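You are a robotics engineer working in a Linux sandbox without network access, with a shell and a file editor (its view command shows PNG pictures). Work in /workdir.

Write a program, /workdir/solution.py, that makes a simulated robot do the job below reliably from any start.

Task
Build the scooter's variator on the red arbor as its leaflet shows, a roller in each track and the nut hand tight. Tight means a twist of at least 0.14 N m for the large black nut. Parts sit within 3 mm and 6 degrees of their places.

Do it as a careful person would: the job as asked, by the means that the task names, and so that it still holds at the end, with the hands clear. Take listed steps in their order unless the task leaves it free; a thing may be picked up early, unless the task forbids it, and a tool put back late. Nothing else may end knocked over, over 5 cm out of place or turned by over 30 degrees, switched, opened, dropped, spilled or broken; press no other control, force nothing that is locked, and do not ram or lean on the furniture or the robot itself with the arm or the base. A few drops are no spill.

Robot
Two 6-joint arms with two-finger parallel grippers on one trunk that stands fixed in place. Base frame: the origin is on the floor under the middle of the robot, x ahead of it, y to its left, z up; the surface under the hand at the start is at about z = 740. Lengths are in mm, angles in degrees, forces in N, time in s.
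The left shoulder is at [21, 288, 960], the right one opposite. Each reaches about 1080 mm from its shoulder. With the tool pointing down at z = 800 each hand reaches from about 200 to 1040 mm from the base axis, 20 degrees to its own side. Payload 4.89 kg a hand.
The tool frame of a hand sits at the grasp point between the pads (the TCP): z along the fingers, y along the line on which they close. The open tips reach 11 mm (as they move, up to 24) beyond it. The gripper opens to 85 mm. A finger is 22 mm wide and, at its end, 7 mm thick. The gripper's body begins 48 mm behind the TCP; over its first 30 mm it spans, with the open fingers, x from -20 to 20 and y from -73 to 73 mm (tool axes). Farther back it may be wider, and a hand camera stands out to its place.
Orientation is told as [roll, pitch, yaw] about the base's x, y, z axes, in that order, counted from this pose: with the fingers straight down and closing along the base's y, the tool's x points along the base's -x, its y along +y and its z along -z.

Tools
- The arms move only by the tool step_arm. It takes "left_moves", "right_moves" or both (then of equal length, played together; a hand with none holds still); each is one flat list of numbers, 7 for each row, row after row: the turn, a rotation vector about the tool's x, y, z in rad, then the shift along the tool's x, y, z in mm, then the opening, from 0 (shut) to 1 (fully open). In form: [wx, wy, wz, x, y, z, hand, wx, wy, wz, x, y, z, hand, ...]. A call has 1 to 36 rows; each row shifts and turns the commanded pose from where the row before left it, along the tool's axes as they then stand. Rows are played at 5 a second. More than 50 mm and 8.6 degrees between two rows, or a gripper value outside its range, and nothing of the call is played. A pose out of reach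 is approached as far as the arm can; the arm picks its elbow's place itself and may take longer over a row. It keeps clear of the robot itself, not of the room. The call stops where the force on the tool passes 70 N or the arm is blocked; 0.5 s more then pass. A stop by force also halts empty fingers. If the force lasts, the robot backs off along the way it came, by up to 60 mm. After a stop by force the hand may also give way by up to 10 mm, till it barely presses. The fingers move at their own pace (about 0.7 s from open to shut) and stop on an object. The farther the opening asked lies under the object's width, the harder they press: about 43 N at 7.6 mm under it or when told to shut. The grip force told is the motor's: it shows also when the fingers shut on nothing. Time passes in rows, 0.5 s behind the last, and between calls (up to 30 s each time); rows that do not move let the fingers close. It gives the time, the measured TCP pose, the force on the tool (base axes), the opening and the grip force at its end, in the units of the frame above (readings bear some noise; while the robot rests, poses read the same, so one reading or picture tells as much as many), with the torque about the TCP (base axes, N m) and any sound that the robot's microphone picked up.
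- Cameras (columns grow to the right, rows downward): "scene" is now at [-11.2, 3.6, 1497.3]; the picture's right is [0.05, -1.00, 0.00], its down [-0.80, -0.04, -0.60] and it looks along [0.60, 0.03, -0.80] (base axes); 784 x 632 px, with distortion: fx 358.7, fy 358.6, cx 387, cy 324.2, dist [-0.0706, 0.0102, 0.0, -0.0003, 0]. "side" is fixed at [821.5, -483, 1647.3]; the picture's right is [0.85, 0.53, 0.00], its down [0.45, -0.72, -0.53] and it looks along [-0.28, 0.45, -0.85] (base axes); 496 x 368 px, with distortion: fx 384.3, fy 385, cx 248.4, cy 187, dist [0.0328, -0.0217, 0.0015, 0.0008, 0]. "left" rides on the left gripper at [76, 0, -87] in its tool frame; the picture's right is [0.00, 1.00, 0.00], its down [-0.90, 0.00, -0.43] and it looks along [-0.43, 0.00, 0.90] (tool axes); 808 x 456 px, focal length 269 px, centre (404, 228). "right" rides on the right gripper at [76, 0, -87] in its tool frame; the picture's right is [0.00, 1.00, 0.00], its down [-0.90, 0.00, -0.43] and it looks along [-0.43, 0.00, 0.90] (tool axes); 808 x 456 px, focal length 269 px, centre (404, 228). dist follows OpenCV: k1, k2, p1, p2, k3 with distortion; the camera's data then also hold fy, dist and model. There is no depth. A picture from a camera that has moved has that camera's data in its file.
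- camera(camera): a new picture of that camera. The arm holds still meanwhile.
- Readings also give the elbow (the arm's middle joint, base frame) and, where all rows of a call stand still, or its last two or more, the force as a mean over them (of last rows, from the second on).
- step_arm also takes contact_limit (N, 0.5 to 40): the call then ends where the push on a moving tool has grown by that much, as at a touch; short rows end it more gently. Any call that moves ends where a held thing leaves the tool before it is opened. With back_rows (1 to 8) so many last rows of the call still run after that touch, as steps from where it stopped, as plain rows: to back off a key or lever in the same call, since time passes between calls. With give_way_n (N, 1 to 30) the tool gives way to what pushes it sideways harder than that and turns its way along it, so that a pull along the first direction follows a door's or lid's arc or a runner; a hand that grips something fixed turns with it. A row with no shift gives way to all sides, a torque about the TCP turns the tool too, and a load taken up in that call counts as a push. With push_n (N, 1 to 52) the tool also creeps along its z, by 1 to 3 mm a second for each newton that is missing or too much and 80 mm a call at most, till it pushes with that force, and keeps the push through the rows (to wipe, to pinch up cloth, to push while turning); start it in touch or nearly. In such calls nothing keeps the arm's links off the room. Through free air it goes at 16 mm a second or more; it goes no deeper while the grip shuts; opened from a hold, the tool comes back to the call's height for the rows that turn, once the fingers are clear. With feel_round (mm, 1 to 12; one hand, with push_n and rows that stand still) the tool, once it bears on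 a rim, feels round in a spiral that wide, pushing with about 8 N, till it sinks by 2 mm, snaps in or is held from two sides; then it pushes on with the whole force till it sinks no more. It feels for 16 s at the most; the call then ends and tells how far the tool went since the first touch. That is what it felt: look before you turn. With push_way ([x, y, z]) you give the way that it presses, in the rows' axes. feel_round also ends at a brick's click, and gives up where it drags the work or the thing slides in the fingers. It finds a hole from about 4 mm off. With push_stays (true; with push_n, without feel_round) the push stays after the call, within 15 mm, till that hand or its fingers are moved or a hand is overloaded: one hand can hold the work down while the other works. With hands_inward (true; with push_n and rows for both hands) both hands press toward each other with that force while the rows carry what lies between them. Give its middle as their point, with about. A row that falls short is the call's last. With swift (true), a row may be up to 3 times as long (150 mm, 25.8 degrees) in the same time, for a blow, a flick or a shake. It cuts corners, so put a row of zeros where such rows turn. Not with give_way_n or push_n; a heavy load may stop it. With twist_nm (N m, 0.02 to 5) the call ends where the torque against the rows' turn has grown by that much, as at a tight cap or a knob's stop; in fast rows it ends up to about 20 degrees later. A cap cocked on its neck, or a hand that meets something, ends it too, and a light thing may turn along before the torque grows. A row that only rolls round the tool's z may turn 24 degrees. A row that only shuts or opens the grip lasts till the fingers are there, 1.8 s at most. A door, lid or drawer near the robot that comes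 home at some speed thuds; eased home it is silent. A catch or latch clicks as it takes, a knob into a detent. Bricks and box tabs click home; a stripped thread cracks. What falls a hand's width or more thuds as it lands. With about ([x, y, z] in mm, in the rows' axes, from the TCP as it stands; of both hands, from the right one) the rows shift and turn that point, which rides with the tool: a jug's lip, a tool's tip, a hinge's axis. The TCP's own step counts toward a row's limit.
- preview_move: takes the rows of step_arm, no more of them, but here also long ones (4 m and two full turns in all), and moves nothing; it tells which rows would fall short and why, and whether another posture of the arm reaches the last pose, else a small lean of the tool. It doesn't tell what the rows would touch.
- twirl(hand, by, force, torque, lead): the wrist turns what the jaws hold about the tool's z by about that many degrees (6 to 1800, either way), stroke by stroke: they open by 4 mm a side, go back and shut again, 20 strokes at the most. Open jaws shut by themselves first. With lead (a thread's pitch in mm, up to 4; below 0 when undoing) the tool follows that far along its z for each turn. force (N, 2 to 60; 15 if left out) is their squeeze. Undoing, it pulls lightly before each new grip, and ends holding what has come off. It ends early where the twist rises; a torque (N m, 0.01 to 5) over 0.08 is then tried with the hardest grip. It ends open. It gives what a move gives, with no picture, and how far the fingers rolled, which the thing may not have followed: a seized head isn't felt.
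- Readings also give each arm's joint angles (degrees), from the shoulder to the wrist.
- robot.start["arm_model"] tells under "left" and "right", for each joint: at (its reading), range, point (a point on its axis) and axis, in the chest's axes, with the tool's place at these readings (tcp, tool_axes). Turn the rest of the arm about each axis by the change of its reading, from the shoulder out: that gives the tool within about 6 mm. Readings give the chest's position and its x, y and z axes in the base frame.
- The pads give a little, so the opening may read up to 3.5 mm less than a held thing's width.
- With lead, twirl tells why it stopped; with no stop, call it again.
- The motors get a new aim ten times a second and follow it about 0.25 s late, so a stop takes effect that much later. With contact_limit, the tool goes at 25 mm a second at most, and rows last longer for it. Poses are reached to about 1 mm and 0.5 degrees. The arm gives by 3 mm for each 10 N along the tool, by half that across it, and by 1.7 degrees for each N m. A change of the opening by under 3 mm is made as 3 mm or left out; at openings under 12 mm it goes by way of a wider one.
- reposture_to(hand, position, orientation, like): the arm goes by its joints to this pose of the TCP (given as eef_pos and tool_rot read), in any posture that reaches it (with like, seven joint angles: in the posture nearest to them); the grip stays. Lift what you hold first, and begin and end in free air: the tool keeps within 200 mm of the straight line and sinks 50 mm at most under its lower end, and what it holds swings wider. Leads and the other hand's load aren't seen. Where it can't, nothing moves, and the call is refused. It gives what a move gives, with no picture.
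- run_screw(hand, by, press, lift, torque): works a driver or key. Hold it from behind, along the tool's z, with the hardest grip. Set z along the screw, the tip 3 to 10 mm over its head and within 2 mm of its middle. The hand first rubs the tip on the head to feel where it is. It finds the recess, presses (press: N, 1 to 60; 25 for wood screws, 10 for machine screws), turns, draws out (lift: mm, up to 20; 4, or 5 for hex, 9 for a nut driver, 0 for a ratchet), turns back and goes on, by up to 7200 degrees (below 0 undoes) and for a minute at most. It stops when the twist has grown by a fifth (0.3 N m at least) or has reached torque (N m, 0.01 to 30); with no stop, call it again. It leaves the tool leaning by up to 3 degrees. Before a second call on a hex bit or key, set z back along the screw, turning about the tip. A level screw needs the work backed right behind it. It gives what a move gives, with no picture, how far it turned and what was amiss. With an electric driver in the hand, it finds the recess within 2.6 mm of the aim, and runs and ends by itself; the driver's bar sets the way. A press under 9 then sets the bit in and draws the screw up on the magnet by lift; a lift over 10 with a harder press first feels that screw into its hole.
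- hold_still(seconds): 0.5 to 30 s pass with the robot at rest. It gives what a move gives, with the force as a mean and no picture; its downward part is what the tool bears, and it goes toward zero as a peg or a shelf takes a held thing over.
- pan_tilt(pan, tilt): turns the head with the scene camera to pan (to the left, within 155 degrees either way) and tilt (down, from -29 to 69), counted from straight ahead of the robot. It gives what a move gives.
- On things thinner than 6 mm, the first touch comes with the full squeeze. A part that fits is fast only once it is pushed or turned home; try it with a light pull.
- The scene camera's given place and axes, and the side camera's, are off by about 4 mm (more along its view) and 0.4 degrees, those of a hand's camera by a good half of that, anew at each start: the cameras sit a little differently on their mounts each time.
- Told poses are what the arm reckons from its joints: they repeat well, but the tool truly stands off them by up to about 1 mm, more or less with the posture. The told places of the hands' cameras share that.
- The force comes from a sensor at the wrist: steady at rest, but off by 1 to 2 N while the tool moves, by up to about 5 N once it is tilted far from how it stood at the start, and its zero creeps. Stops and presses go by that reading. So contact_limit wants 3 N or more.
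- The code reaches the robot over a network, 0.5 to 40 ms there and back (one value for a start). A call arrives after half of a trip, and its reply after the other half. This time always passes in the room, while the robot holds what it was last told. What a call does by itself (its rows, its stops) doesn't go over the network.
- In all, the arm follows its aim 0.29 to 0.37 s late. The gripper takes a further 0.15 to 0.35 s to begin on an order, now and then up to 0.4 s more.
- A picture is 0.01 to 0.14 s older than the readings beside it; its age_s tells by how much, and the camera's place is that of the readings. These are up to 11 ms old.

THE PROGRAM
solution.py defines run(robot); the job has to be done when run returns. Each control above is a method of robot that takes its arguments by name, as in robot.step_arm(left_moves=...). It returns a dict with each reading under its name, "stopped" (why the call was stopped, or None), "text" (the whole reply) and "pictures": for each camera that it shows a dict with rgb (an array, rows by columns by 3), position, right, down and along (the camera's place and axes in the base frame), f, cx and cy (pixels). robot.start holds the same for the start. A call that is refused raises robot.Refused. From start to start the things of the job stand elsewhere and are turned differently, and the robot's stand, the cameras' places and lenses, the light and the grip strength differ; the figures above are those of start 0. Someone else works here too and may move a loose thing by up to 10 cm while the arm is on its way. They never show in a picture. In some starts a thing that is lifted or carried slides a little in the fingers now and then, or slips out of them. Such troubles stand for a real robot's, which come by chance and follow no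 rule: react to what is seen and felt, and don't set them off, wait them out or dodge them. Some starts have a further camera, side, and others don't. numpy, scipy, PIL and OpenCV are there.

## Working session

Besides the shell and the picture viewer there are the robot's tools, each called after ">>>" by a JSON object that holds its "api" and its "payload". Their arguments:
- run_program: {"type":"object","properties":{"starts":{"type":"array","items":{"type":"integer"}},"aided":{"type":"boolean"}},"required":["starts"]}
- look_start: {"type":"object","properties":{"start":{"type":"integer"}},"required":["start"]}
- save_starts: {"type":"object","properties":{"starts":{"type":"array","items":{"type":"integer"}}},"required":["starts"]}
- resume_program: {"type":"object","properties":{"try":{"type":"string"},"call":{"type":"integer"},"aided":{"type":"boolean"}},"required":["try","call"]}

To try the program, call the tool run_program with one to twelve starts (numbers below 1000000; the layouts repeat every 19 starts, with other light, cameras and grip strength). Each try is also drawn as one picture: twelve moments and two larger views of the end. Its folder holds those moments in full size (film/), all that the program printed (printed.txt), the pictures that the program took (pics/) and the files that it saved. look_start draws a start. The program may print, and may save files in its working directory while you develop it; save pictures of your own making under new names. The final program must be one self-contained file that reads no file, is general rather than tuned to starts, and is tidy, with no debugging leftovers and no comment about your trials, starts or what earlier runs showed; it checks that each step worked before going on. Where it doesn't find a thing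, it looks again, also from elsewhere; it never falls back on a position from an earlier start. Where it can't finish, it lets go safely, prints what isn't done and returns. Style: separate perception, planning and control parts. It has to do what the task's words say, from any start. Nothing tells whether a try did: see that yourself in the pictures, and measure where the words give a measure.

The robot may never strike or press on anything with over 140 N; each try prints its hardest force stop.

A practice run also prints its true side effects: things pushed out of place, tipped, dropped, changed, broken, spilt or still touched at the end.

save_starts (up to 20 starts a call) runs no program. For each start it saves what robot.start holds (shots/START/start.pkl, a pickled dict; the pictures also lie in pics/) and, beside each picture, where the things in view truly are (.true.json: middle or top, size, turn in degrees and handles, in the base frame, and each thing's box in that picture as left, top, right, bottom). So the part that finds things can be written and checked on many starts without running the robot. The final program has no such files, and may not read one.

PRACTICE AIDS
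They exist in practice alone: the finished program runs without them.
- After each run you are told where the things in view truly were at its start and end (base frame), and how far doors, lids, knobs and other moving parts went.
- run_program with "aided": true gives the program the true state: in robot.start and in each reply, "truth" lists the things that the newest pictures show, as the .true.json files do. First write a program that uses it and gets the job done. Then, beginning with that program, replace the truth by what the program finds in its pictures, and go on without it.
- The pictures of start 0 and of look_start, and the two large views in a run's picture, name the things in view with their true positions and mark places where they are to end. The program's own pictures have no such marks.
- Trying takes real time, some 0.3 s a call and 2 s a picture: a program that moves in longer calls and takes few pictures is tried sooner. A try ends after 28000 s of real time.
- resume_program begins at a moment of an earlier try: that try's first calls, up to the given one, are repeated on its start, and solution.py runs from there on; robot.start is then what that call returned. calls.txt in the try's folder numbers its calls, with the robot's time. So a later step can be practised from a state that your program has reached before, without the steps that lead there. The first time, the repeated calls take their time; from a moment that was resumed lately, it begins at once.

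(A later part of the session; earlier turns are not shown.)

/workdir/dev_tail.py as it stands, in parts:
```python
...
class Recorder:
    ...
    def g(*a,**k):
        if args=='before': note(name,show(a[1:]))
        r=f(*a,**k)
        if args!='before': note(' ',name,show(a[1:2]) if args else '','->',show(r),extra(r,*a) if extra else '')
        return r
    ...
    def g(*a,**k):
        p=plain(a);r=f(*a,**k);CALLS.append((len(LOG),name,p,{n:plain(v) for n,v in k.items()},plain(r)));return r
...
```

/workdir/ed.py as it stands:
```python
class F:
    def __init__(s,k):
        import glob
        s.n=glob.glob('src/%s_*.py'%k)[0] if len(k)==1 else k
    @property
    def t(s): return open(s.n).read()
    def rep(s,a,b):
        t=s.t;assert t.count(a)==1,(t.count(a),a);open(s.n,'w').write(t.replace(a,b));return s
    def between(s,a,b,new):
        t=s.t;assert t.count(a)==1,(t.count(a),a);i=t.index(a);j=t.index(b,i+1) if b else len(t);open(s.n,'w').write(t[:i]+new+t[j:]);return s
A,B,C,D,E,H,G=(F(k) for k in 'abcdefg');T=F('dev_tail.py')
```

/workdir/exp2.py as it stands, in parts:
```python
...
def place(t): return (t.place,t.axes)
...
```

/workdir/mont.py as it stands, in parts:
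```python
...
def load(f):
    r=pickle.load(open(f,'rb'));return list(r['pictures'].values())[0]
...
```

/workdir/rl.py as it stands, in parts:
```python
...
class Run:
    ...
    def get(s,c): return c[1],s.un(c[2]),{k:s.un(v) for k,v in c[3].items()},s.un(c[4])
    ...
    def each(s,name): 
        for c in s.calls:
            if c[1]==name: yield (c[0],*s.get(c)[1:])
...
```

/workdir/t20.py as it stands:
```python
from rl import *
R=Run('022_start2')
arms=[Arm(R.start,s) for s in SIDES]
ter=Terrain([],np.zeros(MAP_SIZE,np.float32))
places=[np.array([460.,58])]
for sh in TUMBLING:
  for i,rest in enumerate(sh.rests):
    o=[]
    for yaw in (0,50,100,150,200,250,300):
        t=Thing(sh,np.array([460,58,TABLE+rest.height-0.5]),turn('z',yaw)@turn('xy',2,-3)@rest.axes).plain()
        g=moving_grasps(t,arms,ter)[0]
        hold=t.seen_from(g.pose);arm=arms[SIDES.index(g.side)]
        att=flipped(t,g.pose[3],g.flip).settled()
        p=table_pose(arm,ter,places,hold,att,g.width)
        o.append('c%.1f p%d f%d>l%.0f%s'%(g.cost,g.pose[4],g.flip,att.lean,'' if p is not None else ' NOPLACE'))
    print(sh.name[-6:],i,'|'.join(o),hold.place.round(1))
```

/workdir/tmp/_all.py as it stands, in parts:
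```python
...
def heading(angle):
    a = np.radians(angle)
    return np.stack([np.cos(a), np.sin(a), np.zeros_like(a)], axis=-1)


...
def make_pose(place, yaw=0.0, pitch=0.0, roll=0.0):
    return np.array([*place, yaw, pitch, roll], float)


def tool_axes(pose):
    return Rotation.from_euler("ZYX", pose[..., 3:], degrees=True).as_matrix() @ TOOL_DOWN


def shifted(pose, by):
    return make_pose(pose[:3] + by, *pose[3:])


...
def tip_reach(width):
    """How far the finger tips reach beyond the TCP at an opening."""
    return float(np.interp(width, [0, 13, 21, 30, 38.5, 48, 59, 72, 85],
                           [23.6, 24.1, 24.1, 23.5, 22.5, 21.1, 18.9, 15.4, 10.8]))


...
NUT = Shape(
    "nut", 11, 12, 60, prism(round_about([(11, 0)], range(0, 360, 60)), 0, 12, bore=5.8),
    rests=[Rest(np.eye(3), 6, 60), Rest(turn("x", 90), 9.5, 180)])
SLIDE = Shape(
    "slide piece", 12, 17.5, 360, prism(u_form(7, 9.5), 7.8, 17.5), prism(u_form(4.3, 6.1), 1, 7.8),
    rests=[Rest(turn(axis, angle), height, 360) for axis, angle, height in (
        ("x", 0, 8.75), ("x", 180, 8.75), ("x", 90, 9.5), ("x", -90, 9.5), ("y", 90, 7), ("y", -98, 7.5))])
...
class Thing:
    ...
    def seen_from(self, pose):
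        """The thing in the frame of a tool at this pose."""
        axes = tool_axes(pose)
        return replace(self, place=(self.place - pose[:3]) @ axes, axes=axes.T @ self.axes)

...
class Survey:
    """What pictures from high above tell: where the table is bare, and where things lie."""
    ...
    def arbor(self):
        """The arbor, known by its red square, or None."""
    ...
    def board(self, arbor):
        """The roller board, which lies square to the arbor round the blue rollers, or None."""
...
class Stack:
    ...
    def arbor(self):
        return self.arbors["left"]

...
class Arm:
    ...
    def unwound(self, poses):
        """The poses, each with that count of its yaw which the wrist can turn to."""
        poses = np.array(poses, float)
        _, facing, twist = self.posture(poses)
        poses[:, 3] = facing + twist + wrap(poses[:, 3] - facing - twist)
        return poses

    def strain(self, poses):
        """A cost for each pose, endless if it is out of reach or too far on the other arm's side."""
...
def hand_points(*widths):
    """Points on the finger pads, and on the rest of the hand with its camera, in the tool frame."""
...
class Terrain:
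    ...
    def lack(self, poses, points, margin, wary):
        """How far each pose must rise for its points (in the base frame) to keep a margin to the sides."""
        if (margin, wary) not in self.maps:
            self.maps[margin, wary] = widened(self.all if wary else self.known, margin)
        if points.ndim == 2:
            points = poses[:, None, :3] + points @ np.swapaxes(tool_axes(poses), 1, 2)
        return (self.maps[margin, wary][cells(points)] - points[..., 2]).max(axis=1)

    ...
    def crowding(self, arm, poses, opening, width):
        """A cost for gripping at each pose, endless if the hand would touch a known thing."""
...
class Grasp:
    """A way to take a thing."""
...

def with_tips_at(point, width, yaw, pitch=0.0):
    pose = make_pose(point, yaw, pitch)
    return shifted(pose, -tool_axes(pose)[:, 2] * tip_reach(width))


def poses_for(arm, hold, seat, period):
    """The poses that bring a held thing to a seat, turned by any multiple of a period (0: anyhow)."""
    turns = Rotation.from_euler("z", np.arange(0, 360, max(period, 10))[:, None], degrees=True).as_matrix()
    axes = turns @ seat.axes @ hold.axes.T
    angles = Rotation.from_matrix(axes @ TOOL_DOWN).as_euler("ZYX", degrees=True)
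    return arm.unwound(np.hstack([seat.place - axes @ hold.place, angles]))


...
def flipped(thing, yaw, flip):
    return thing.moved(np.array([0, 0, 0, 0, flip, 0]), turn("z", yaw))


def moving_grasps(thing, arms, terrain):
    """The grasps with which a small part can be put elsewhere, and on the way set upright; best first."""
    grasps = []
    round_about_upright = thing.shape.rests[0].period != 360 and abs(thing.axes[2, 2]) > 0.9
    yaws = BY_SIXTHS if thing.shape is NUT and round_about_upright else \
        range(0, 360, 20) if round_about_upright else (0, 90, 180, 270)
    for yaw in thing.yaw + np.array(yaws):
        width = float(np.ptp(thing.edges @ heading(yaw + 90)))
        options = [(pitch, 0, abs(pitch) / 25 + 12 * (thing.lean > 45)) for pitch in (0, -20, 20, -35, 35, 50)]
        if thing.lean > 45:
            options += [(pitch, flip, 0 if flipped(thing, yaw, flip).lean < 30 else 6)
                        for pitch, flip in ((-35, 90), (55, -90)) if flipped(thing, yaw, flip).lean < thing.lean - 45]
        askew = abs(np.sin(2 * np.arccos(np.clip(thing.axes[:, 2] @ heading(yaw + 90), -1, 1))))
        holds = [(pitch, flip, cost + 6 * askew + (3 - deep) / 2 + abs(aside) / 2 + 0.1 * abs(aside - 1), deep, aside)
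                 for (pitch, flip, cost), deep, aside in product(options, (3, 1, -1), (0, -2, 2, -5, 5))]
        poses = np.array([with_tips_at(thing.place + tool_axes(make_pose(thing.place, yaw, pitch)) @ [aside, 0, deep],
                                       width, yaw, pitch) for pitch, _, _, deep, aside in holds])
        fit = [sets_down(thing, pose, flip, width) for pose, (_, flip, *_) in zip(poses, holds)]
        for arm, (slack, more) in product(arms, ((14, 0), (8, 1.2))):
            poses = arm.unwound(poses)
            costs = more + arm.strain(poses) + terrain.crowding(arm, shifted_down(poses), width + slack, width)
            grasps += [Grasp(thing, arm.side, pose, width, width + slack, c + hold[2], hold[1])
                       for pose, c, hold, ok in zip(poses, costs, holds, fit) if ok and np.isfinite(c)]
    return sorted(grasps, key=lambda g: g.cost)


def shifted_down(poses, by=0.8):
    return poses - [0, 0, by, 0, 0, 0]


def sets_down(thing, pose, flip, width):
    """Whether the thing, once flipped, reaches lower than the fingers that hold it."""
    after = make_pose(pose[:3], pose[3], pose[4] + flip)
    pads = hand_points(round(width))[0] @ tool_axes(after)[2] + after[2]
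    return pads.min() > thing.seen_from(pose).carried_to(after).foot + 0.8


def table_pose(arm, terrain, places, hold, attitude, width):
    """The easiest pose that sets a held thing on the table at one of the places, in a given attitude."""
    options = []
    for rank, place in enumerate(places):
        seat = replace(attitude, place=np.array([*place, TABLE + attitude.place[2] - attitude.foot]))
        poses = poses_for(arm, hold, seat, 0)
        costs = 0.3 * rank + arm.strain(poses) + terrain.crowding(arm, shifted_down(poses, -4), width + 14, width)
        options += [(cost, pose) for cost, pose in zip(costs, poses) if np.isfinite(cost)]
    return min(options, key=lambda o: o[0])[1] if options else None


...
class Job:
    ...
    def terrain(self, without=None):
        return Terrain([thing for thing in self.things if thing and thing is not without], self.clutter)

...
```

```bash
cd /workdir && python - <<'EOF'
from ed import *
E.between('def moving_grasps(','def table_pose(','''def moving_grasps(thing, arms, terrain):
    """The grasps with which a small part can be put elsewhere, and on the way set upright; best first."""
    grasps = []
    on_end = thing.shape is not SLIDE and abs(thing.axes[2, 2]) > 0.9
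    for yaw in thing.yaw + np.arange(0, 360, 90 if not on_end else 60 if thing.shape is NUT else 20):
        width = float(np.ptp(thing.edges @ heading(yaw + 90)))
        askew = abs(np.sin(2 * np.arccos(np.clip(thing.axes[:, 2] @ heading(yaw + 90), -1, 1))))
        holds = [(pitch, 0, aside, abs(pitch) / 25 + abs(aside) / 2 + 12 * (thing.lean > 45))
                 for pitch, aside in product((0, -20, 20, -35, 35, 50), (0, -2, 2, -5, 5))]
        holds += [(pitch, flip, 0, 0 if flipped(thing, yaw, flip).lean < 30 else 6)
                  for pitch, flip in ((-35, 90), (55, -90)) if flipped(thing, yaw, flip).lean < thing.lean - 45]
        deepest = [moving_pose(thing, width, yaw, *hold[:3]) for hold in holds]
        for arm, (slack, more) in product(arms, ((14, 0), (8, 1.2))):
            poses = arm.unwound(deepest)
            pads = hand_points(round(width + slack), round(width))[0]
            poses[:, 2] += np.maximum(terrain.lack(poses, pads, 2, False) + 1, 0)
            bite = tip_reach(width) - np.array([thing.seen_from(pose).place[2] for pose in poses])
            under_middle = thing.place[2] - poses[:, 2] - (pads @ tool_axes(poses)[:, 2].T).min(axis=0)
            costs = (more + 6 * askew + (3 - bite) / 2 + arm.strain(poses)
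                     + terrain.crowding(arm, poses, width + slack, width))
            costs[(bite < -4) | (under_middle < 0.8)] = np.inf
            grasps += [Grasp(thing, arm.side, pose, width, width + slack, cost + hold[3], hold[1])
                       for pose, cost, hold in zip(poses, costs, holds) if np.isfinite(cost)]
    return sorted(grasps, key=lambda g: g.cost)


def moving_pose(thing, width, yaw, pitch, flip, aside):
    """The pose for a deep hold with which the thing, once flipped, still reaches lower than the fingers."""
    pose = make_pose(thing.place, yaw, pitch)
    pose = shifted(pose, tool_axes(pose) @ [aside, 0, 3 - tip_reach(width)])
    if not flip:
        return pose
    new_up = -np.sign(flip) * heading(yaw)
    pads = pose[:3] + hand_points(round(width))[0] @ tool_axes(pose).T
    return shifted(pose, new_up * max((thing.edges @ new_up).min() - (pads @ new_up).min(), 0))


''')
E.between('def with_tips_at(','def poses_for(','')
E.rep("terrain.crowding(arm, shifted_down(poses, -4), width + 14, width)","terrain.crowding(arm, poses + [0, 0, 4, 0, 0, 0], width + 14, width)")
EOF
python t20.py
```

```text
sleeve 0 c0.3 p0 f0>l0|c0.3 p0 f0>l0|c0.1 p0 f0>l0|c0.2 p0 f0>l0|c0.4 p0 f0>l0|c0.2 p0 f0>l0|c0.1 p0 f0>l0 [ 0.  0. 21.]
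sleeve 1 c0.4 p-35 f90>l0|c0.0 p-35 f90>l0|c0.1 p-35 f90>l0|c0.4 p-35 f90>l0|c0.2 p-35 f90>l0|c0.0 p-35 f90>l0|c0.3 p55 f-90>l0 [-0.7 -0.  21.5]
roller 0 c0.2 p0 f0>l0|c0.0 p0 f0>l0|c0.1 p0 f0>l0|c0.4 p0 f0>l0|c0.1 p0 f0>l0|c0.0 p0 f0>l0|c0.2 p0 f0>l0 [ 0.   0.  21.1]
roller 1 c1.7 p55 f-90>l0|c1.9 p55 f-90>l0|c1.9 p55 f-90>l0|c1.6 p55 f-90>l0|c1.7 p55 f-90>l0|c2.2 p-35 f90>l0|c1.7 p55 f-90>l0 [-4.3 -0.  24.1]
 piece 0 c0.5 p0 f0>l0|c0.6 p0 f0>l0|c0.6 p0 f0>l0|c0.4 p0 f0>l0|c0.6 p0 f0>l0|c0.6 p0 f0>l0|c0.5 p0 f0>l0 [ 0.   0.  21.1]
 piece 1 c7.9 p-35 f90>l90|c7.6 p-35 f90>l90|c7.6 p55 f-90>l90|c7.8 p55 f-90>l90|c7.7 p-35 f90>l90|c7.5 p-35 f90>l90|c7.7 p55 f-90>l90 [-2.9 -0.  23.1]
 piece 2 c1.6 p-35 f90>l0|c1.6 p55 f-90>l0|c1.2 p55 f-90>l0|c1.3 p55 f-90>l0|c1.3 p-35 f90>l0|c1.1 p-35 f90>l0|c1.5 p-35 f90>l0 [-1.8  0.  23.3]
 piece 3 c1.5 p-35 f90>l0|c1.1 p-35 f90>l0|c1.3 p-35 f90>l0|c1.5 p-35 f90>l0|c1.8 p55 f-90>l0|c1.2 p55 f-90>l0|c1.2 p55 f-90>l0 [-1.8 -0.  23.3]
 piece 4 c1.9 p55 f-90>l0|c2.0 p55 f-90>l0|c2.4 p-35 f90>l0|c2.2 p-35 f90>l0|c2.3 p-35 f90>l0|c2.5 p-35 f90>l0|c2.4 p55 f-90>l0 [-3.8 -0.  24.8]
 piece 5 c1.9 p-35 f90>l0|c2.2 p-35 f90>l0|c2.4 p55 f-90>l0|c1.9 p55 f-90>l0|c1.6 p55 f-90>l0|c1.8 p55 f-90>l0|c2.0 p-35 f90>l0 [-0.3  0.  24.7]
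nut 0 c0.5 p0 f0>l0|c0.4 p0 f0>l0|c0.3 p0 f0>l0|c0.4 p0 f0>l0|c0.6 p0 f0>l0|c0.4 p0 f0>l0|c0.4 p0 f0>l0 [ 0.   0.  21.1]
nut 1 c2.0 p-35 f90>l0|c1.6 p-35 f90>l0|c1.7 p-35 f90>l0|c1.9 p-35 f90>l0|c1.8 p-35 f90>l0|c1.6 p-35 f90>l0|c1.8 p55 f-90>l0 [-0.8  0.  24.6]
```

```bash
cd /workdir && cat > mv.py <<'EOF'
import sys,pickle,glob,numpy as np
for d in sorted(sum((glob.glob('runs/%s*'%a) for a in sys.argv[1:]),[])):
    start,log,calls=pickle.load(open(d+'/log.pkl','rb'))
    if 'truth' not in start: continue
    known=[(t['name'],np.array(t['centre'])) for t in start['truth']];held=False
    for n,(name,kw,r) in enumerate(log,1):
        if name!='camera':
            last=r
            if max(r['left_grip_force'],r['right_grip_force'])>5: break
            continue
        for t in r.get('truth') or []:
            if not any(k==t['name'] and np.linalg.norm(c-t['centre'])<8 for k,c in known):
                print(d[5:],n,last['clock'],t['name'],t['centre'],t['tilt'],'hands',last['left_eef_pos'],last['right_eef_pos']);known.append((t['name'],np.array(t['centre'])))
print([(t['name'],t['size']) for t in start['truth'] if 'shim' in t['name']])
EOF
python mv.py 019 02
```

```text
022_start13 153 207.6 cream slide piece [472.0, -436.0, 749.0] 0 hands [428.3, 519.5, 1099.5] [764.8, -189.0, 830.8]
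022_start2 153 246.9 vaned pulley face [555.0, 249.0, 757.0] 0 hands [573.6, 160.2, 806.2] [430.3, -519.7, 1099.0]
022_start4 89 125.2 blue roller weight [587.0, -226.0, 759.0] 90 hands [428.3, 519.3, 1100.6] [588.7, -250.3, 816.3]
[('wide copper shim', [31.0, 31.0, 2.0])]
```

>>> {"api": "run_program", "payload": {"starts": [5,6,7,8,9,10,11,14], "aided": true}}

```text
start 5: the program ran to its end; ended at 972 s after 640 calls; force stops 0; side effects: none; picture: runs/023_start5/film.png
truly, at the start (base frame, mm): vaned pulley face middle [520.0, 131.0, 757.0], turned -91.0 degrees; ribbed roller cup middle [669.0, 312.0, 760.0], turned 69.0 degrees; notched ramp plate middle [682.0, 165.0, 746.0], turned 170.0 degrees; starter gear middle [848.0, 300.0, 745.0], turned 83.0 degrees; wide copper shim middle [733.0, -165.0, 760.0], turned -93.0 degrees; steel drive sleeve middle [614.0, 18.0, 765.0], turned 45.0 degrees; gold washer middle [728.0, -268.0, 760.0], turned -93.0 degrees; blue roller weight middle [555.0, -162.0, 759.0], turned -3.0 degrees; blue roller weight middle [552.0, -232.0, 759.0], turned -3.0 degrees; blue roller weight middle [549.0, -302.0, 759.0], turned -3.0 degrees; blue roller weight middle [605.0, -165.0, 759.0], turned -3.0 degrees; blue roller weight middle [602.0, -234.0, 759.0], turned -3.0 degrees; blue roller weight middle [599.0, -304.0, 759.0], turned -3.0 degrees; cream slide piece middle [487.0, -53.0, 749.0], turned -92.0 degrees; cream slide piece middle [807.0, -270.0, 749.0], turned 88.0 degrees; cream slide piece middle [605.0, -32.0, 759.0], turned -114.0 degrees
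truly, at the end (base frame, mm): vaned pulley face middle [635.0, -11.0, 793.0], turned -92.0 degrees; ribbed roller cup middle [634.0, -11.0, 831.0], turned 23.0 degrees; notched ramp plate middle [682.0, 165.0, 746.0], turned 170.0 degrees; starter gear middle [848.0, 300.0, 745.0], turned 83.0 degrees; wide copper shim middle [635.0, -11.0, 811.0], turned -87.0 degrees; steel drive sleeve middle [634.0, -11.0, 827.0], turned 48.0 degrees; gold washer middle [728.0, -268.0, 760.0], turned -93.0 degrees; blue roller weight middle [607.0, -22.0, 831.0], turned -157.0 degrees; blue roller weight middle [631.0, -40.0, 831.0], turned -97.0 degrees; blue roller weight middle [440.0, 23.0, 749.0], turned 33.0 degrees; blue roller weight middle [660.0, 1.0, 831.0], turned 23.0 degrees; blue roller weight middle [657.0, -28.0, 831.0], turned -37.0 degrees; blue roller weight middle [422.0, 5.0, 749.0], turned 33.0 degrees; cream slide piece middle [487.0, -53.0, 749.0], turned -92.0 degrees; cream slide piece middle [807.0, -270.0, 749.0], turned 88.0 degrees; cream slide piece middle [454.0, -133.0, 749.0], turned -163.0 degrees
Stopped: there is no way to take the roller
Not done: roller, ramp plate, slide piece, starter gear, gold washer, nut, tightening the nut
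calls 640 real 1116 cpu 78 {'ste': 923, 'cam': 99} setbacks 15

start 6: the program ran to its end; ended at 1331 s after 790 calls; force stops 0; side effects: none; picture: runs/023_start6/film.png
truly, at the start (base frame, mm): vaned pulley face middle [494.0, 177.0, 757.0], turned 58.0 degrees; ribbed roller cup middle [576.0, 410.0, 760.0], turned 77.0 degrees; notched ramp plate middle [689.0, 164.0, 746.0], turned 65.0 degrees; starter gear middle [859.0, 334.0, 745.0], turned -28.0 degrees; wide copper shim middle [699.0, -145.0, 760.0], turned -93.0 degrees; steel drive sleeve middle [662.0, -41.0, 755.0], turned 121.0 degrees; gold washer middle [694.0, -248.0, 760.0], turned -93.0 degrees; blue roller weight middle [522.0, -140.0, 759.0], turned -3.0 degrees; blue roller weight middle [518.0, -210.0, 759.0], turned -3.0 degrees; blue roller weight middle [514.0, -280.0, 759.0], turned -3.0 degrees; blue roller weight middle [572.0, -143.0, 759.0], turned -3.0 degrees; blue roller weight middle [568.0, -213.0, 759.0], turned -3.0 degrees; blue roller weight middle [564.0, -283.0, 759.0], turned -3.0 degrees; cream slide piece middle [438.0, 6.0, 749.0], turned -176.0 degrees; cream slide piece middle [725.0, -8.0, 749.0], turned 125.0 degrees; cream slide piece middle [749.0, -61.0, 749.0], turned 22.0 degrees
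truly, at the end (base frame, mm): vaned pulley face middle [579.0, 34.0, 793.0], turned 31.0 degrees; ribbed roller cup middle [579.0, 35.0, 831.0], turned 150.0 degrees; notched ramp plate middle [579.0, 35.0, 847.0], turned 30.0 degrees; starter gear middle [579.0, 35.0, 858.0], turned -54.0 degrees; wide copper shim middle [579.0, 35.0, 810.0], turned -88.0 degrees; steel drive sleeve middle [579.0, 36.0, 826.0], turned 141.0 degrees; gold washer middle [579.0, 35.0, 864.0], turned -135.0 degrees; blue roller weight middle [578.0, 6.0, 831.0], turned -90.0 degrees; blue roller weight middle [603.0, 50.0, 831.0], turned 30.0 degrees; blue roller weight middle [578.0, 64.0, 831.0], turned 90.0 degrees; blue roller weight middle [553.0, 21.0, 831.0], turned -150.0 degrees; blue roller weight middle [604.0, 21.0, 831.0], turned -30.0 degrees; blue roller weight middle [553.0, 49.0, 831.0], turned 150.0 degrees; cream slide piece middle [537.0, 35.0, 846.0], turned -180.0 degrees; cream slide piece middle [600.0, 72.0, 846.0], turned 60.0 degrees; cream slide piece middle [601.0, -2.0, 846.0], turned -60.0 degrees
The variator is built and its nut is hand tight.
calls 790 real 1631 cpu 65 {'ste': 1189, 'cam': 113, 'twi': 254} setbacks 4

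start 7: the program ran to its end; ended at 323 s after 215 calls; force stops 0; side effects: none; picture: runs/023_start7/film.png
truly, at the start (base frame, mm): vaned pulley face middle [430.0, 72.0, 757.0], turned -50.0 degrees; ribbed roller cup middle [526.0, 415.0, 760.0], turned 86.0 degrees; notched ramp plate middle [731.0, 112.0, 746.0], turned 150.0 degrees; starter gear middle [688.0, 312.0, 745.0], turned -5.0 degrees; wide copper shim middle [730.0, -184.0, 760.0], turned -94.0 degrees; steel drive sleeve middle [413.0, -230.0, 755.0], turned 70.0 degrees; gold washer middle [722.0, -287.0, 760.0], turned -94.0 degrees; blue roller weight middle [553.0, -175.0, 759.0], turned -4.0 degrees; blue roller weight middle [547.0, -245.0, 759.0], turned -4.0 degrees; blue roller weight middle [542.0, -315.0, 759.0], turned -4.0 degrees; blue roller weight middle [603.0, -179.0, 759.0], turned -4.0 degrees; blue roller weight middle [597.0, -249.0, 759.0], turned -4.0 degrees; blue roller weight middle [592.0, -319.0, 759.0], turned -4.0 degrees; cream slide piece middle [576.0, 27.0, 759.0], turned -90.0 degrees; cream slide piece middle [731.0, -108.0, 749.0], turned 103.0 degrees; cream slide piece middle [744.0, -16.0, 749.0], turned 133.0 degrees
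truly, at the end (base frame, mm): vaned pulley face middle [430.0, 72.0, 757.0], turned -50.0 degrees; ribbed roller cup middle [526.0, 415.0, 760.0], turned 86.0 degrees; notched ramp plate middle [731.0, 112.0, 746.0], turned 150.0 degrees; starter gear middle [688.0, 312.0, 745.0], turned -5.0 degrees; wide copper shim middle [730.0, -184.0, 760.0], turned -94.0 degrees; steel drive sleeve middle [413.0, -230.0, 755.0], turned 70.0 degrees; gold washer middle [722.0, -287.0, 760.0], turned -94.0 degrees; blue roller weight middle [553.0, -175.0, 759.0], turned -4.0 degrees; blue roller weight middle [547.0, -245.0, 759.0], turned -4.0 degrees; blue roller weight middle [542.0, -315.0, 759.0], turned -4.0 degrees; blue roller weight middle [603.0, -179.0, 759.0], turned -4.0 degrees; blue roller weight middle [597.0, -249.0, 759.0], turned -4.0 degrees; blue roller weight middle [592.0, -319.0, 759.0], turned -4.0 degrees; cream slide piece middle [576.0, 27.0, 759.0], turned -90.0 degrees; cream slide piece middle [731.0, -108.0, 749.0], turned 103.0 degrees; cream slide piece middle [744.0, -16.0, 749.0], turned 133.0 degrees
Stopped: there is no way to take the slide piece
Not done: pulley face, copper shim, drive sleeve, roller cup, roller, ramp plate, slide piece, starter gear, gold washer, nut, tightening the nut
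calls 215 real 352 cpu 38 {'ste': 258, 'cam': 41} setbacks 9

start 8: the program ran to its end; ended at 1385 s after 846 calls; force stops 0; side effects: none; picture: runs/023_start8/film.png
truly, at the start (base frame, mm): vaned pulley face middle [557.0, 226.0, 757.0], turned 11.0 degrees; ribbed roller cup middle [604.0, 403.0, 760.0], turned 159.0 degrees; notched ramp plate middle [720.0, 236.0, 746.0], turned -9.0 degrees; starter gear middle [775.0, 116.0, 745.0], turned -180.0 degrees; wide copper shim middle [674.0, -74.0, 760.0], turned -85.0 degrees; steel drive sleeve middle [692.0, -281.0, 751.0], turned 6.0 degrees; gold washer middle [683.0, -176.0, 760.0], turned -85.0 degrees; blue roller weight middle [498.0, -95.0, 759.0], turned 5.0 degrees; blue roller weight middle [504.0, -165.0, 759.0], turned 5.0 degrees; blue roller weight middle [510.0, -234.0, 759.0], turned 5.0 degrees; blue roller weight middle [547.0, -90.0, 759.0], turned 5.0 degrees; blue roller weight middle [554.0, -160.0, 759.0], turned 5.0 degrees; blue roller weight middle [560.0, -230.0, 759.0], turned 5.0 degrees; cream slide piece middle [680.0, 92.0, 759.0], turned -119.0 degrees; cream slide piece middle [489.0, -125.0, 759.0], turned -175.0 degrees; cream slide piece middle [755.0, 38.0, 749.0], turned 133.0 degrees
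truly, at the end (base frame, mm): vaned pulley face middle [644.0, 66.0, 793.0], turned 11.0 degrees; ribbed roller cup middle [644.0, 67.0, 831.0], turned 145.0 degrees; notched ramp plate middle [644.0, 66.0, 847.0], turned -96.0 degrees; starter gear middle [643.0, 67.0, 858.0], turned -176.0 degrees; wide copper shim middle [644.0, 66.0, 810.0], turned -34.0 degrees; steel drive sleeve middle [644.0, 67.0, 826.0], turned 101.0 degrees; gold washer middle [644.0, 65.0, 864.0], turned 10.0 degrees; blue roller weight middle [620.0, 83.0, 831.0], turned 145.0 degrees; blue roller weight middle [641.0, 38.0, 831.0], turned -95.0 degrees; blue roller weight middle [647.0, 95.0, 831.0], turned 86.0 degrees; blue roller weight middle [667.0, 49.0, 831.0], turned -35.0 degrees; blue roller weight middle [618.0, 55.0, 831.0], turned -155.0 degrees; blue roller weight middle [671.0, 78.0, 831.0], turned 25.0 degrees; cream slide piece middle [662.0, 27.0, 845.0], turned -65.0 degrees; cream slide piece middle [668.0, 101.0, 846.0], turned 54.0 degrees; cream slide piece middle [601.0, 70.0, 846.0], turned 175.0 degrees
The variator is built and its nut is hand tight.
calls 846 real 1768 cpu 68 {'ste': 1314, 'cam': 113, 'twi': 259} setbacks 0

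start 9: the program ran to its end; ended at 1306 s after 732 calls; force stops 0; side effects: none; picture: runs/023_start9/film.png
truly, at the start (base frame, mm): vaned pulley face middle [442.0, 91.0, 757.0], turned 124.0 degrees; ribbed roller cup middle [555.0, 283.0, 760.0], turned 56.0 degrees; notched ramp plate middle [743.0, 114.0, 746.0], turned -170.0 degrees; starter gear middle [829.0, 277.0, 745.0], turned 73.0 degrees; wide copper shim middle [709.0, -158.0, 760.0], turned -95.0 degrees; steel drive sleeve middle [379.0, -184.0, 755.0], turned -43.0 degrees; gold washer middle [700.0, -261.0, 760.0], turned -95.0 degrees; blue roller weight middle [531.0, -147.0, 759.0], turned -5.0 degrees; blue roller weight middle [525.0, -217.0, 759.0], turned -5.0 degrees; blue roller weight middle [519.0, -287.0, 759.0], turned -5.0 degrees; blue roller weight middle [581.0, -152.0, 759.0], turned -5.0 degrees; blue roller weight middle [575.0, -221.0, 759.0], turned -5.0 degrees; blue roller weight middle [569.0, -291.0, 759.0], turned -5.0 degrees; cream slide piece middle [674.0, 109.0, 749.0], turned 94.0 degrees; cream slide piece middle [766.0, -107.0, 749.0], turned -119.0 degrees; cream slide piece middle [490.0, -62.0, 749.0], turned -141.0 degrees
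truly, at the end (base frame, mm): vaned pulley face middle [605.0, 14.0, 793.0], turned 94.0 degrees; ribbed roller cup middle [605.0, 15.0, 831.0], turned 32.0 degrees; notched ramp plate middle [606.0, 15.0, 847.0], turned 152.0 degrees; starter gear middle [605.0, 15.0, 858.0], turned 50.0 degrees; wide copper shim middle [605.0, 14.0, 810.0], turned -86.0 degrees; steel drive sleeve middle [605.0, 15.0, 826.0], turned -42.0 degrees; gold washer middle [605.0, 15.0, 864.0], turned -133.0 degrees; blue roller weight middle [630.0, 31.0, 831.0], turned 31.0 degrees; blue roller weight middle [631.0, 2.0, 831.0], turned -28.0 degrees; blue roller weight middle [603.0, 44.0, 831.0], turned 92.0 degrees; blue roller weight middle [580.0, 1.0, 831.0], turned -148.0 degrees; blue roller weight middle [606.0, -14.0, 831.0], turned -88.0 degrees; blue roller weight middle [579.0, 29.0, 831.0], turned 152.0 degrees; cream slide piece middle [628.0, -22.0, 846.0], turned -58.0 degrees; cream slide piece middle [625.0, 53.0, 846.0], turned 62.0 degrees; cream slide piece middle [562.0, 14.0, 846.0], turned -178.0 degrees
The variator is built and its nut is hand tight.
calls 732 real 1598 cpu 65 {'ste': 1154, 'cam': 110, 'twi': 251} setbacks 0

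start 10: the program ran to its end; ended at 903 s after 590 calls; force stops 0; side effects: none; picture: runs/023_start10/film.png
truly, at the start (base frame, mm): vaned pulley face middle [737.0, 57.0, 757.0], turned 114.0 degrees; ribbed roller cup middle [469.0, 366.0, 760.0], turned 67.0 degrees; notched ramp plate middle [399.0, 106.0, 746.0], turned 22.0 degrees; starter gear middle [811.0, 319.0, 745.0], turned 135.0 degrees; wide copper shim middle [753.0, -131.0, 760.0], turned -87.0 degrees; steel drive sleeve middle [902.0, -204.0, 755.0], turned 61.0 degrees; gold washer middle [759.0, -233.0, 760.0], turned -87.0 degrees; blue roller weight middle [576.0, -146.0, 759.0], turned 3.0 degrees; blue roller weight middle [580.0, -216.0, 759.0], turned 3.0 degrees; blue roller weight middle [584.0, -286.0, 759.0], turned 3.0 degrees; blue roller weight middle [626.0, -143.0, 759.0], turned 3.0 degrees; blue roller weight middle [630.0, -213.0, 759.0], turned 3.0 degrees; blue roller weight middle [634.0, -283.0, 759.0], turned 3.0 degrees; cream slide piece middle [836.0, -212.0, 749.0], turned 177.0 degrees; cream slide piece middle [411.0, -26.0, 749.0], turned -133.0 degrees; cream slide piece middle [726.0, -282.0, 759.0], turned 169.0 degrees
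truly, at the end (base frame, mm): vaned pulley face middle [616.0, 22.0, 793.0], turned 135.0 degrees; ribbed roller cup middle [469.0, 366.0, 760.0], turned 67.0 degrees; notched ramp plate middle [399.0, 106.0, 746.0], turned 22.0 degrees; starter gear middle [811.0, 319.0, 745.0], turned 135.0 degrees; wide copper shim middle [753.0, -131.0, 760.0], turned -87.0 degrees; steel drive sleeve middle [902.0, -204.0, 755.0], turned 61.0 degrees; gold washer middle [759.0, -233.0, 760.0], turned -87.0 degrees; blue roller weight middle [576.0, -146.0, 759.0], turned 3.0 degrees; blue roller weight middle [580.0, -216.0, 759.0], turned 3.0 degrees; blue roller weight middle [584.0, -286.0, 759.0], turned 3.0 degrees; blue roller weight middle [626.0, -143.0, 759.0], turned 3.0 degrees; blue roller weight middle [630.0, -213.0, 759.0], turned 3.0 degrees; blue roller weight middle [634.0, -283.0, 759.0], turned 3.0 degrees; cream slide piece middle [836.0, -212.0, 749.0], turned 177.0 degrees; cream slide piece middle [411.0, -26.0, 749.0], turned -133.0 degrees; cream slide piece middle [726.0, -282.0, 759.0], turned 169.0 degrees
Stopped: no copper shim was found
Not done: copper shim, drive sleeve, roller cup, roller, ramp plate, slide piece, starter gear, gold washer, nut, tightening the nut
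calls 590 real 1033 cpu 168 {'ste': 735, 'cam': 107} setbacks 1

start 11: the program ran to its end; ended at 1393 s after 857 calls; force stops 0; side effects: none; picture: runs/023_start11/film.png
truly, at the start (base frame, mm): vaned pulley face middle [587.0, 147.0, 757.0], turned 143.0 degrees; ribbed roller cup middle [659.0, 353.0, 760.0], turned 150.0 degrees; notched ramp plate middle [737.0, 206.0, 746.0], turned -88.0 degrees; starter gear middle [810.0, 370.0, 745.0], turned 69.0 degrees; wide copper shim middle [757.0, -174.0, 760.0], turned -78.0 degrees; steel drive sleeve middle [795.0, -73.0, 755.0], turned 139.0 degrees; gold washer middle [778.0, -275.0, 760.0], turned -78.0 degrees; blue roller weight middle [584.0, -214.0, 759.0], turned 12.0 degrees; blue roller weight middle [598.0, -283.0, 759.0], turned 12.0 degrees; blue roller weight middle [612.0, -352.0, 759.0], turned 12.0 degrees; blue roller weight middle [633.0, -204.0, 759.0], turned 12.0 degrees; blue roller weight middle [647.0, -273.0, 759.0], turned 12.0 degrees; blue roller weight middle [661.0, -342.0, 759.0], turned 12.0 degrees; cream slide piece middle [621.0, -67.0, 759.0], turned -18.0 degrees; cream slide piece middle [749.0, 95.0, 749.0], turned 83.0 degrees; cream slide piece middle [550.0, -117.0, 749.0], turned 144.0 degrees
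truly, at the end (base frame, mm): vaned pulley face middle [665.0, -19.0, 793.0], turned 132.0 degrees; ribbed roller cup middle [666.0, -18.0, 831.0], turned 154.0 degrees; notched ramp plate middle [665.0, -18.0, 847.0], turned -86.0 degrees; starter gear middle [665.0, -18.0, 858.0], turned 42.0 degrees; wide copper shim middle [665.0, -18.0, 810.0], turned -40.0 degrees; steel drive sleeve middle [666.0, -18.0, 826.0], turned 170.0 degrees; gold washer middle [664.0, -19.0, 864.0], turned -132.0 degrees; blue roller weight middle [642.0, -34.0, 831.0], turned -146.0 degrees; blue roller weight middle [639.0, -6.0, 831.0], turned 155.0 degrees; blue roller weight middle [664.0, 11.0, 831.0], turned 95.0 degrees; blue roller weight middle [690.0, -2.0, 831.0], turned 34.0 degrees; blue roller weight middle [692.0, -31.0, 831.0], turned -26.0 degrees; blue roller weight middle [667.0, -47.0, 831.0], turned -86.0 degrees; cream slide piece middle [690.0, -54.0, 846.0], turned -55.0 degrees; cream slide piece middle [623.0, -22.0, 846.0], turned -176.0 degrees; cream slide piece middle [684.0, 20.0, 846.0], turned 65.0 degrees
The variator is built and its nut is hand tight.
calls 857 real 1696 cpu 75 {'ste': 1245, 'cam': 118, 'twi': 234} setbacks 1

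start 14: the program ran to its end; ended at 233 s after 140 calls; force stops 1, the hardest at 96 N; side effects: none; picture: runs/023_start14/film.png
truly, at the start (base frame, mm): vaned pulley face middle [490.0, 132.0, 757.0], turned 77.0 degrees; ribbed roller cup middle [830.0, 436.0, 760.0], turned 16.0 degrees; notched ramp plate middle [742.0, 261.0, 746.0], turned -100.0 degrees; starter gear middle [604.0, 253.0, 745.0], turned 111.0 degrees; wide copper shim middle [797.0, -33.0, 760.0], turned -83.0 degrees; steel drive sleeve middle [560.0, -171.0, 755.0], turned 112.0 degrees; gold washer middle [809.0, -135.0, 760.0], turned -83.0 degrees; blue roller weight middle [621.0, -60.0, 759.0], turned 7.0 degrees; blue roller weight middle [630.0, -129.0, 759.0], turned 7.0 degrees; blue roller weight middle [638.0, -199.0, 759.0], turned 7.0 degrees; blue roller weight middle [671.0, -54.0, 759.0], turned 7.0 degrees; blue roller weight middle [679.0, -123.0, 759.0], turned 7.0 degrees; blue roller weight middle [688.0, -192.0, 759.0], turned 7.0 degrees; cream slide piece middle [709.0, 251.0, 750.0], turned -41.0 degrees; cream slide piece middle [746.0, 16.0, 749.0], turned 160.0 degrees; cream slide piece middle [913.0, -162.0, 749.0], turned -163.0 degrees
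truly, at the end (base frame, mm): vaned pulley face middle [490.0, 132.0, 757.0], turned 77.0 degrees; ribbed roller cup middle [830.0, 436.0, 760.0], turned 16.0 degrees; notched ramp plate middle [742.0, 261.0, 746.0], turned -100.0 degrees; starter gear middle [604.0, 253.0, 745.0], turned 111.0 degrees; wide copper shim middle [797.0, -33.0, 760.0], turned -83.0 degrees; steel drive sleeve middle [560.0, -171.0, 755.0], turned 112.0 degrees; gold washer middle [809.0, -135.0, 760.0], turned -83.0 degrees; blue roller weight middle [621.0, -60.0, 759.0], turned 7.0 degrees; blue roller weight middle [630.0, -129.0, 759.0], turned 7.0 degrees; blue roller weight middle [638.0, -199.0, 759.0], turned 7.0 degrees; blue roller weight middle [671.0, -54.0, 759.0], turned 7.0 degrees; blue roller weight middle [679.0, -123.0, 759.0], turned 7.0 degrees; blue roller weight middle [688.0, -192.0, 759.0], turned 7.0 degrees; cream slide piece middle [709.0, 251.0, 750.0], turned -41.0 degrees; cream slide piece middle [746.0, 16.0, 749.0], turned 160.0 degrees; cream slide piece middle [913.0, -162.0, 749.0], turned -163.0 degrees
Stopped: the right arm did not get there
Not done: pulley face, copper shim, drive sleeve, roller cup, roller, ramp plate, slide piece, starter gear, gold washer, nut, tightening the nut
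calls 140 real 299 cpu 66 {'ste': 183, 'cam': 26} setbacks 1
```

```bash
cd /workdir; awk '{print $4}' tmp/mon2.txt | sort -n | tail -1; cut -c1-250 runs/023_start14/trace.txt | head -20; python - <<'EOF'
from rl import *
R=Run('023_start14')
for n,(name,kw,r) in enumerate(R.log,1):
    if r.get('stopped'): print(n,r['stopped'],r['right_eef_pos'],r['right_tool_rot'],r['right_force'],r['right_elbow'],r['right_joint angles'],r['left_eef_pos'],r['left_elbow'])
ims=[]
for n,a,k,res in R.each('Survey'):
    S=Survey(a[0]);ar=S.arbor();print(n,ar and (ar.place,ar.yaw,ar.support));b=ar and S.board(ar);print(b and (b.place,b.yaw,b.support))
    if not ims: ims.append(np.clip(S.tint*[80,200,60]+128,0,255).astype(np.uint8)[::-1,::-1]);cv2.imwrite('tmp/a.png',ims[0])
EOF
```

```text
setsid:
#2 survey_table []
#59   find_fixtures  -> None [<arbor [651.6, 110.6, 811.5] y7.1 l0.0 s0.79> <arbor [652.1, 109.5, 810.5] y7.2 l0.0 s0.73> <board [820.4, -556.2, 752.1] y6.9 l0.3 s0.30> <face [489.5, 132.4, 755.8] y2.3 l0.1 s0.81 ~lley face[-0.5, 0.4, -1.2] y77 t0> <
#65   propped  -> <roller [621.3, -58.7, 759.1] y7.4 l7.2 s0.64 ~er weight[0.3, 1.3, 0.1] y7 t90> 
#65   examine [[622.0, -58.0]] -> <roller [621.3, -58.7, 759.1] y7.4 l7.2 s0.64 ~er weight[0.3, 1.3, 0.1] y7 t90> 
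#72   propped  -> <roller [670.8, -52.8, 759.4] y7.4 l8.2 s0.66 ~er weight[-0.2, 1.2, 0.4] y7 t90> 
#72   examine [[672.0, -52.0]] -> <roller [670.8, -52.8, 759.4] y7.4 l8.2 s0.66 ~er weight[-0.2, 1.2, 0.4] y7 t90> 
#79   propped  -> <roller [679.2, -122.4, 759.4] y7.6 l5.5 s0.65 ~er weight[0.2, 0.6, 0.4] y7 t90> 
#79   examine [[678.0, -124.0]] -> <roller [679.2, -122.4, 759.4] y7.6 l5.5 s0.65 ~er weight[0.2, 0.6, 0.4] y7 t90> 
#86   propped  -> <roller [629.6, -128.5, 759.4] y7.5 l5.7 s0.64 ~er weight[-0.4, 0.5, 0.4] y7 t90> 
#86   examine [[630.0, -130.0]] -> <roller [629.6, -128.5, 759.4] y7.5 l5.7 s0.64 ~er weight[-0.4, 0.5, 0.4] y7 t90> 
#93   examine [[688.0, -194.0]] -> <roller [688.0, -187.8, 749.2] y9.7 l0.0 s0.47 ~er weight[-0.0, 4.2, -9.8] y7 t90> 
#100   propped  -> <roller [638.4, -199.2, 758.0] y-0.0 l1.6 s0.62 ~er weight[0.4, -0.2, -1.0] y7 t90> 
#100   examine [[640.0, -200.0]] -> <roller [638.4, -199.2, 758.0] y-0.0 l1.6 s0.62 ~er weight[0.4, -0.2, -1.0] y7 t90> 
#107   examine [[746.0, 14.0]] -> <piece [746.6, 15.1, 747.8] y159.5 l0.1 s0.64 ~ide piece[0.6, -0.9, -1.2] y160 t0> 
#114   examine [[812.0, 72.0]] -> <nut [811.5, 69.5, 746.0] y36.0 l0.1 s0.65> 
#122   examine [[916.0, -162.0]] -> <piece [913.5, -163.0, 747.1] y-163.4 l0.0 s0.61 ~ide piece[0.5, -1.0, -1.9] y-163 t0> 
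#130   propped  -> None 
#130   examine [[893.2, -471.9]] -> None 
#138   propped  -> None 
#138   examine [[905.6, -574.7]] -> None 
139 stopped in row 5 (right hand): the force on the tool passed its limit at 96 N (the readings are from after the stop); the commanded pose is now the measured one [829.1, -562.7, 846.3] [-0.7, -0.3, 48.3] [3.0, -3.4, 0.3] [354.0, -521.9, 1250.0] [-20.4, 47.0, 0.0, 67.5, 115.2, 89.9, -68.7] [428.0, 519.1, 1099.5] [-45.0, 336.0, 1363.0]
40 (array([651.48063777, 110.68342428, 811.18423353]), np.float64(6.687068612961866), 0.6812755871579401)
(array([ 820.38770535, -556.28287427,  751.88901776]), np.float64(6.973485374738396), 0.31225553122404287)
```

View /workdir/runs/023_start14/film.png

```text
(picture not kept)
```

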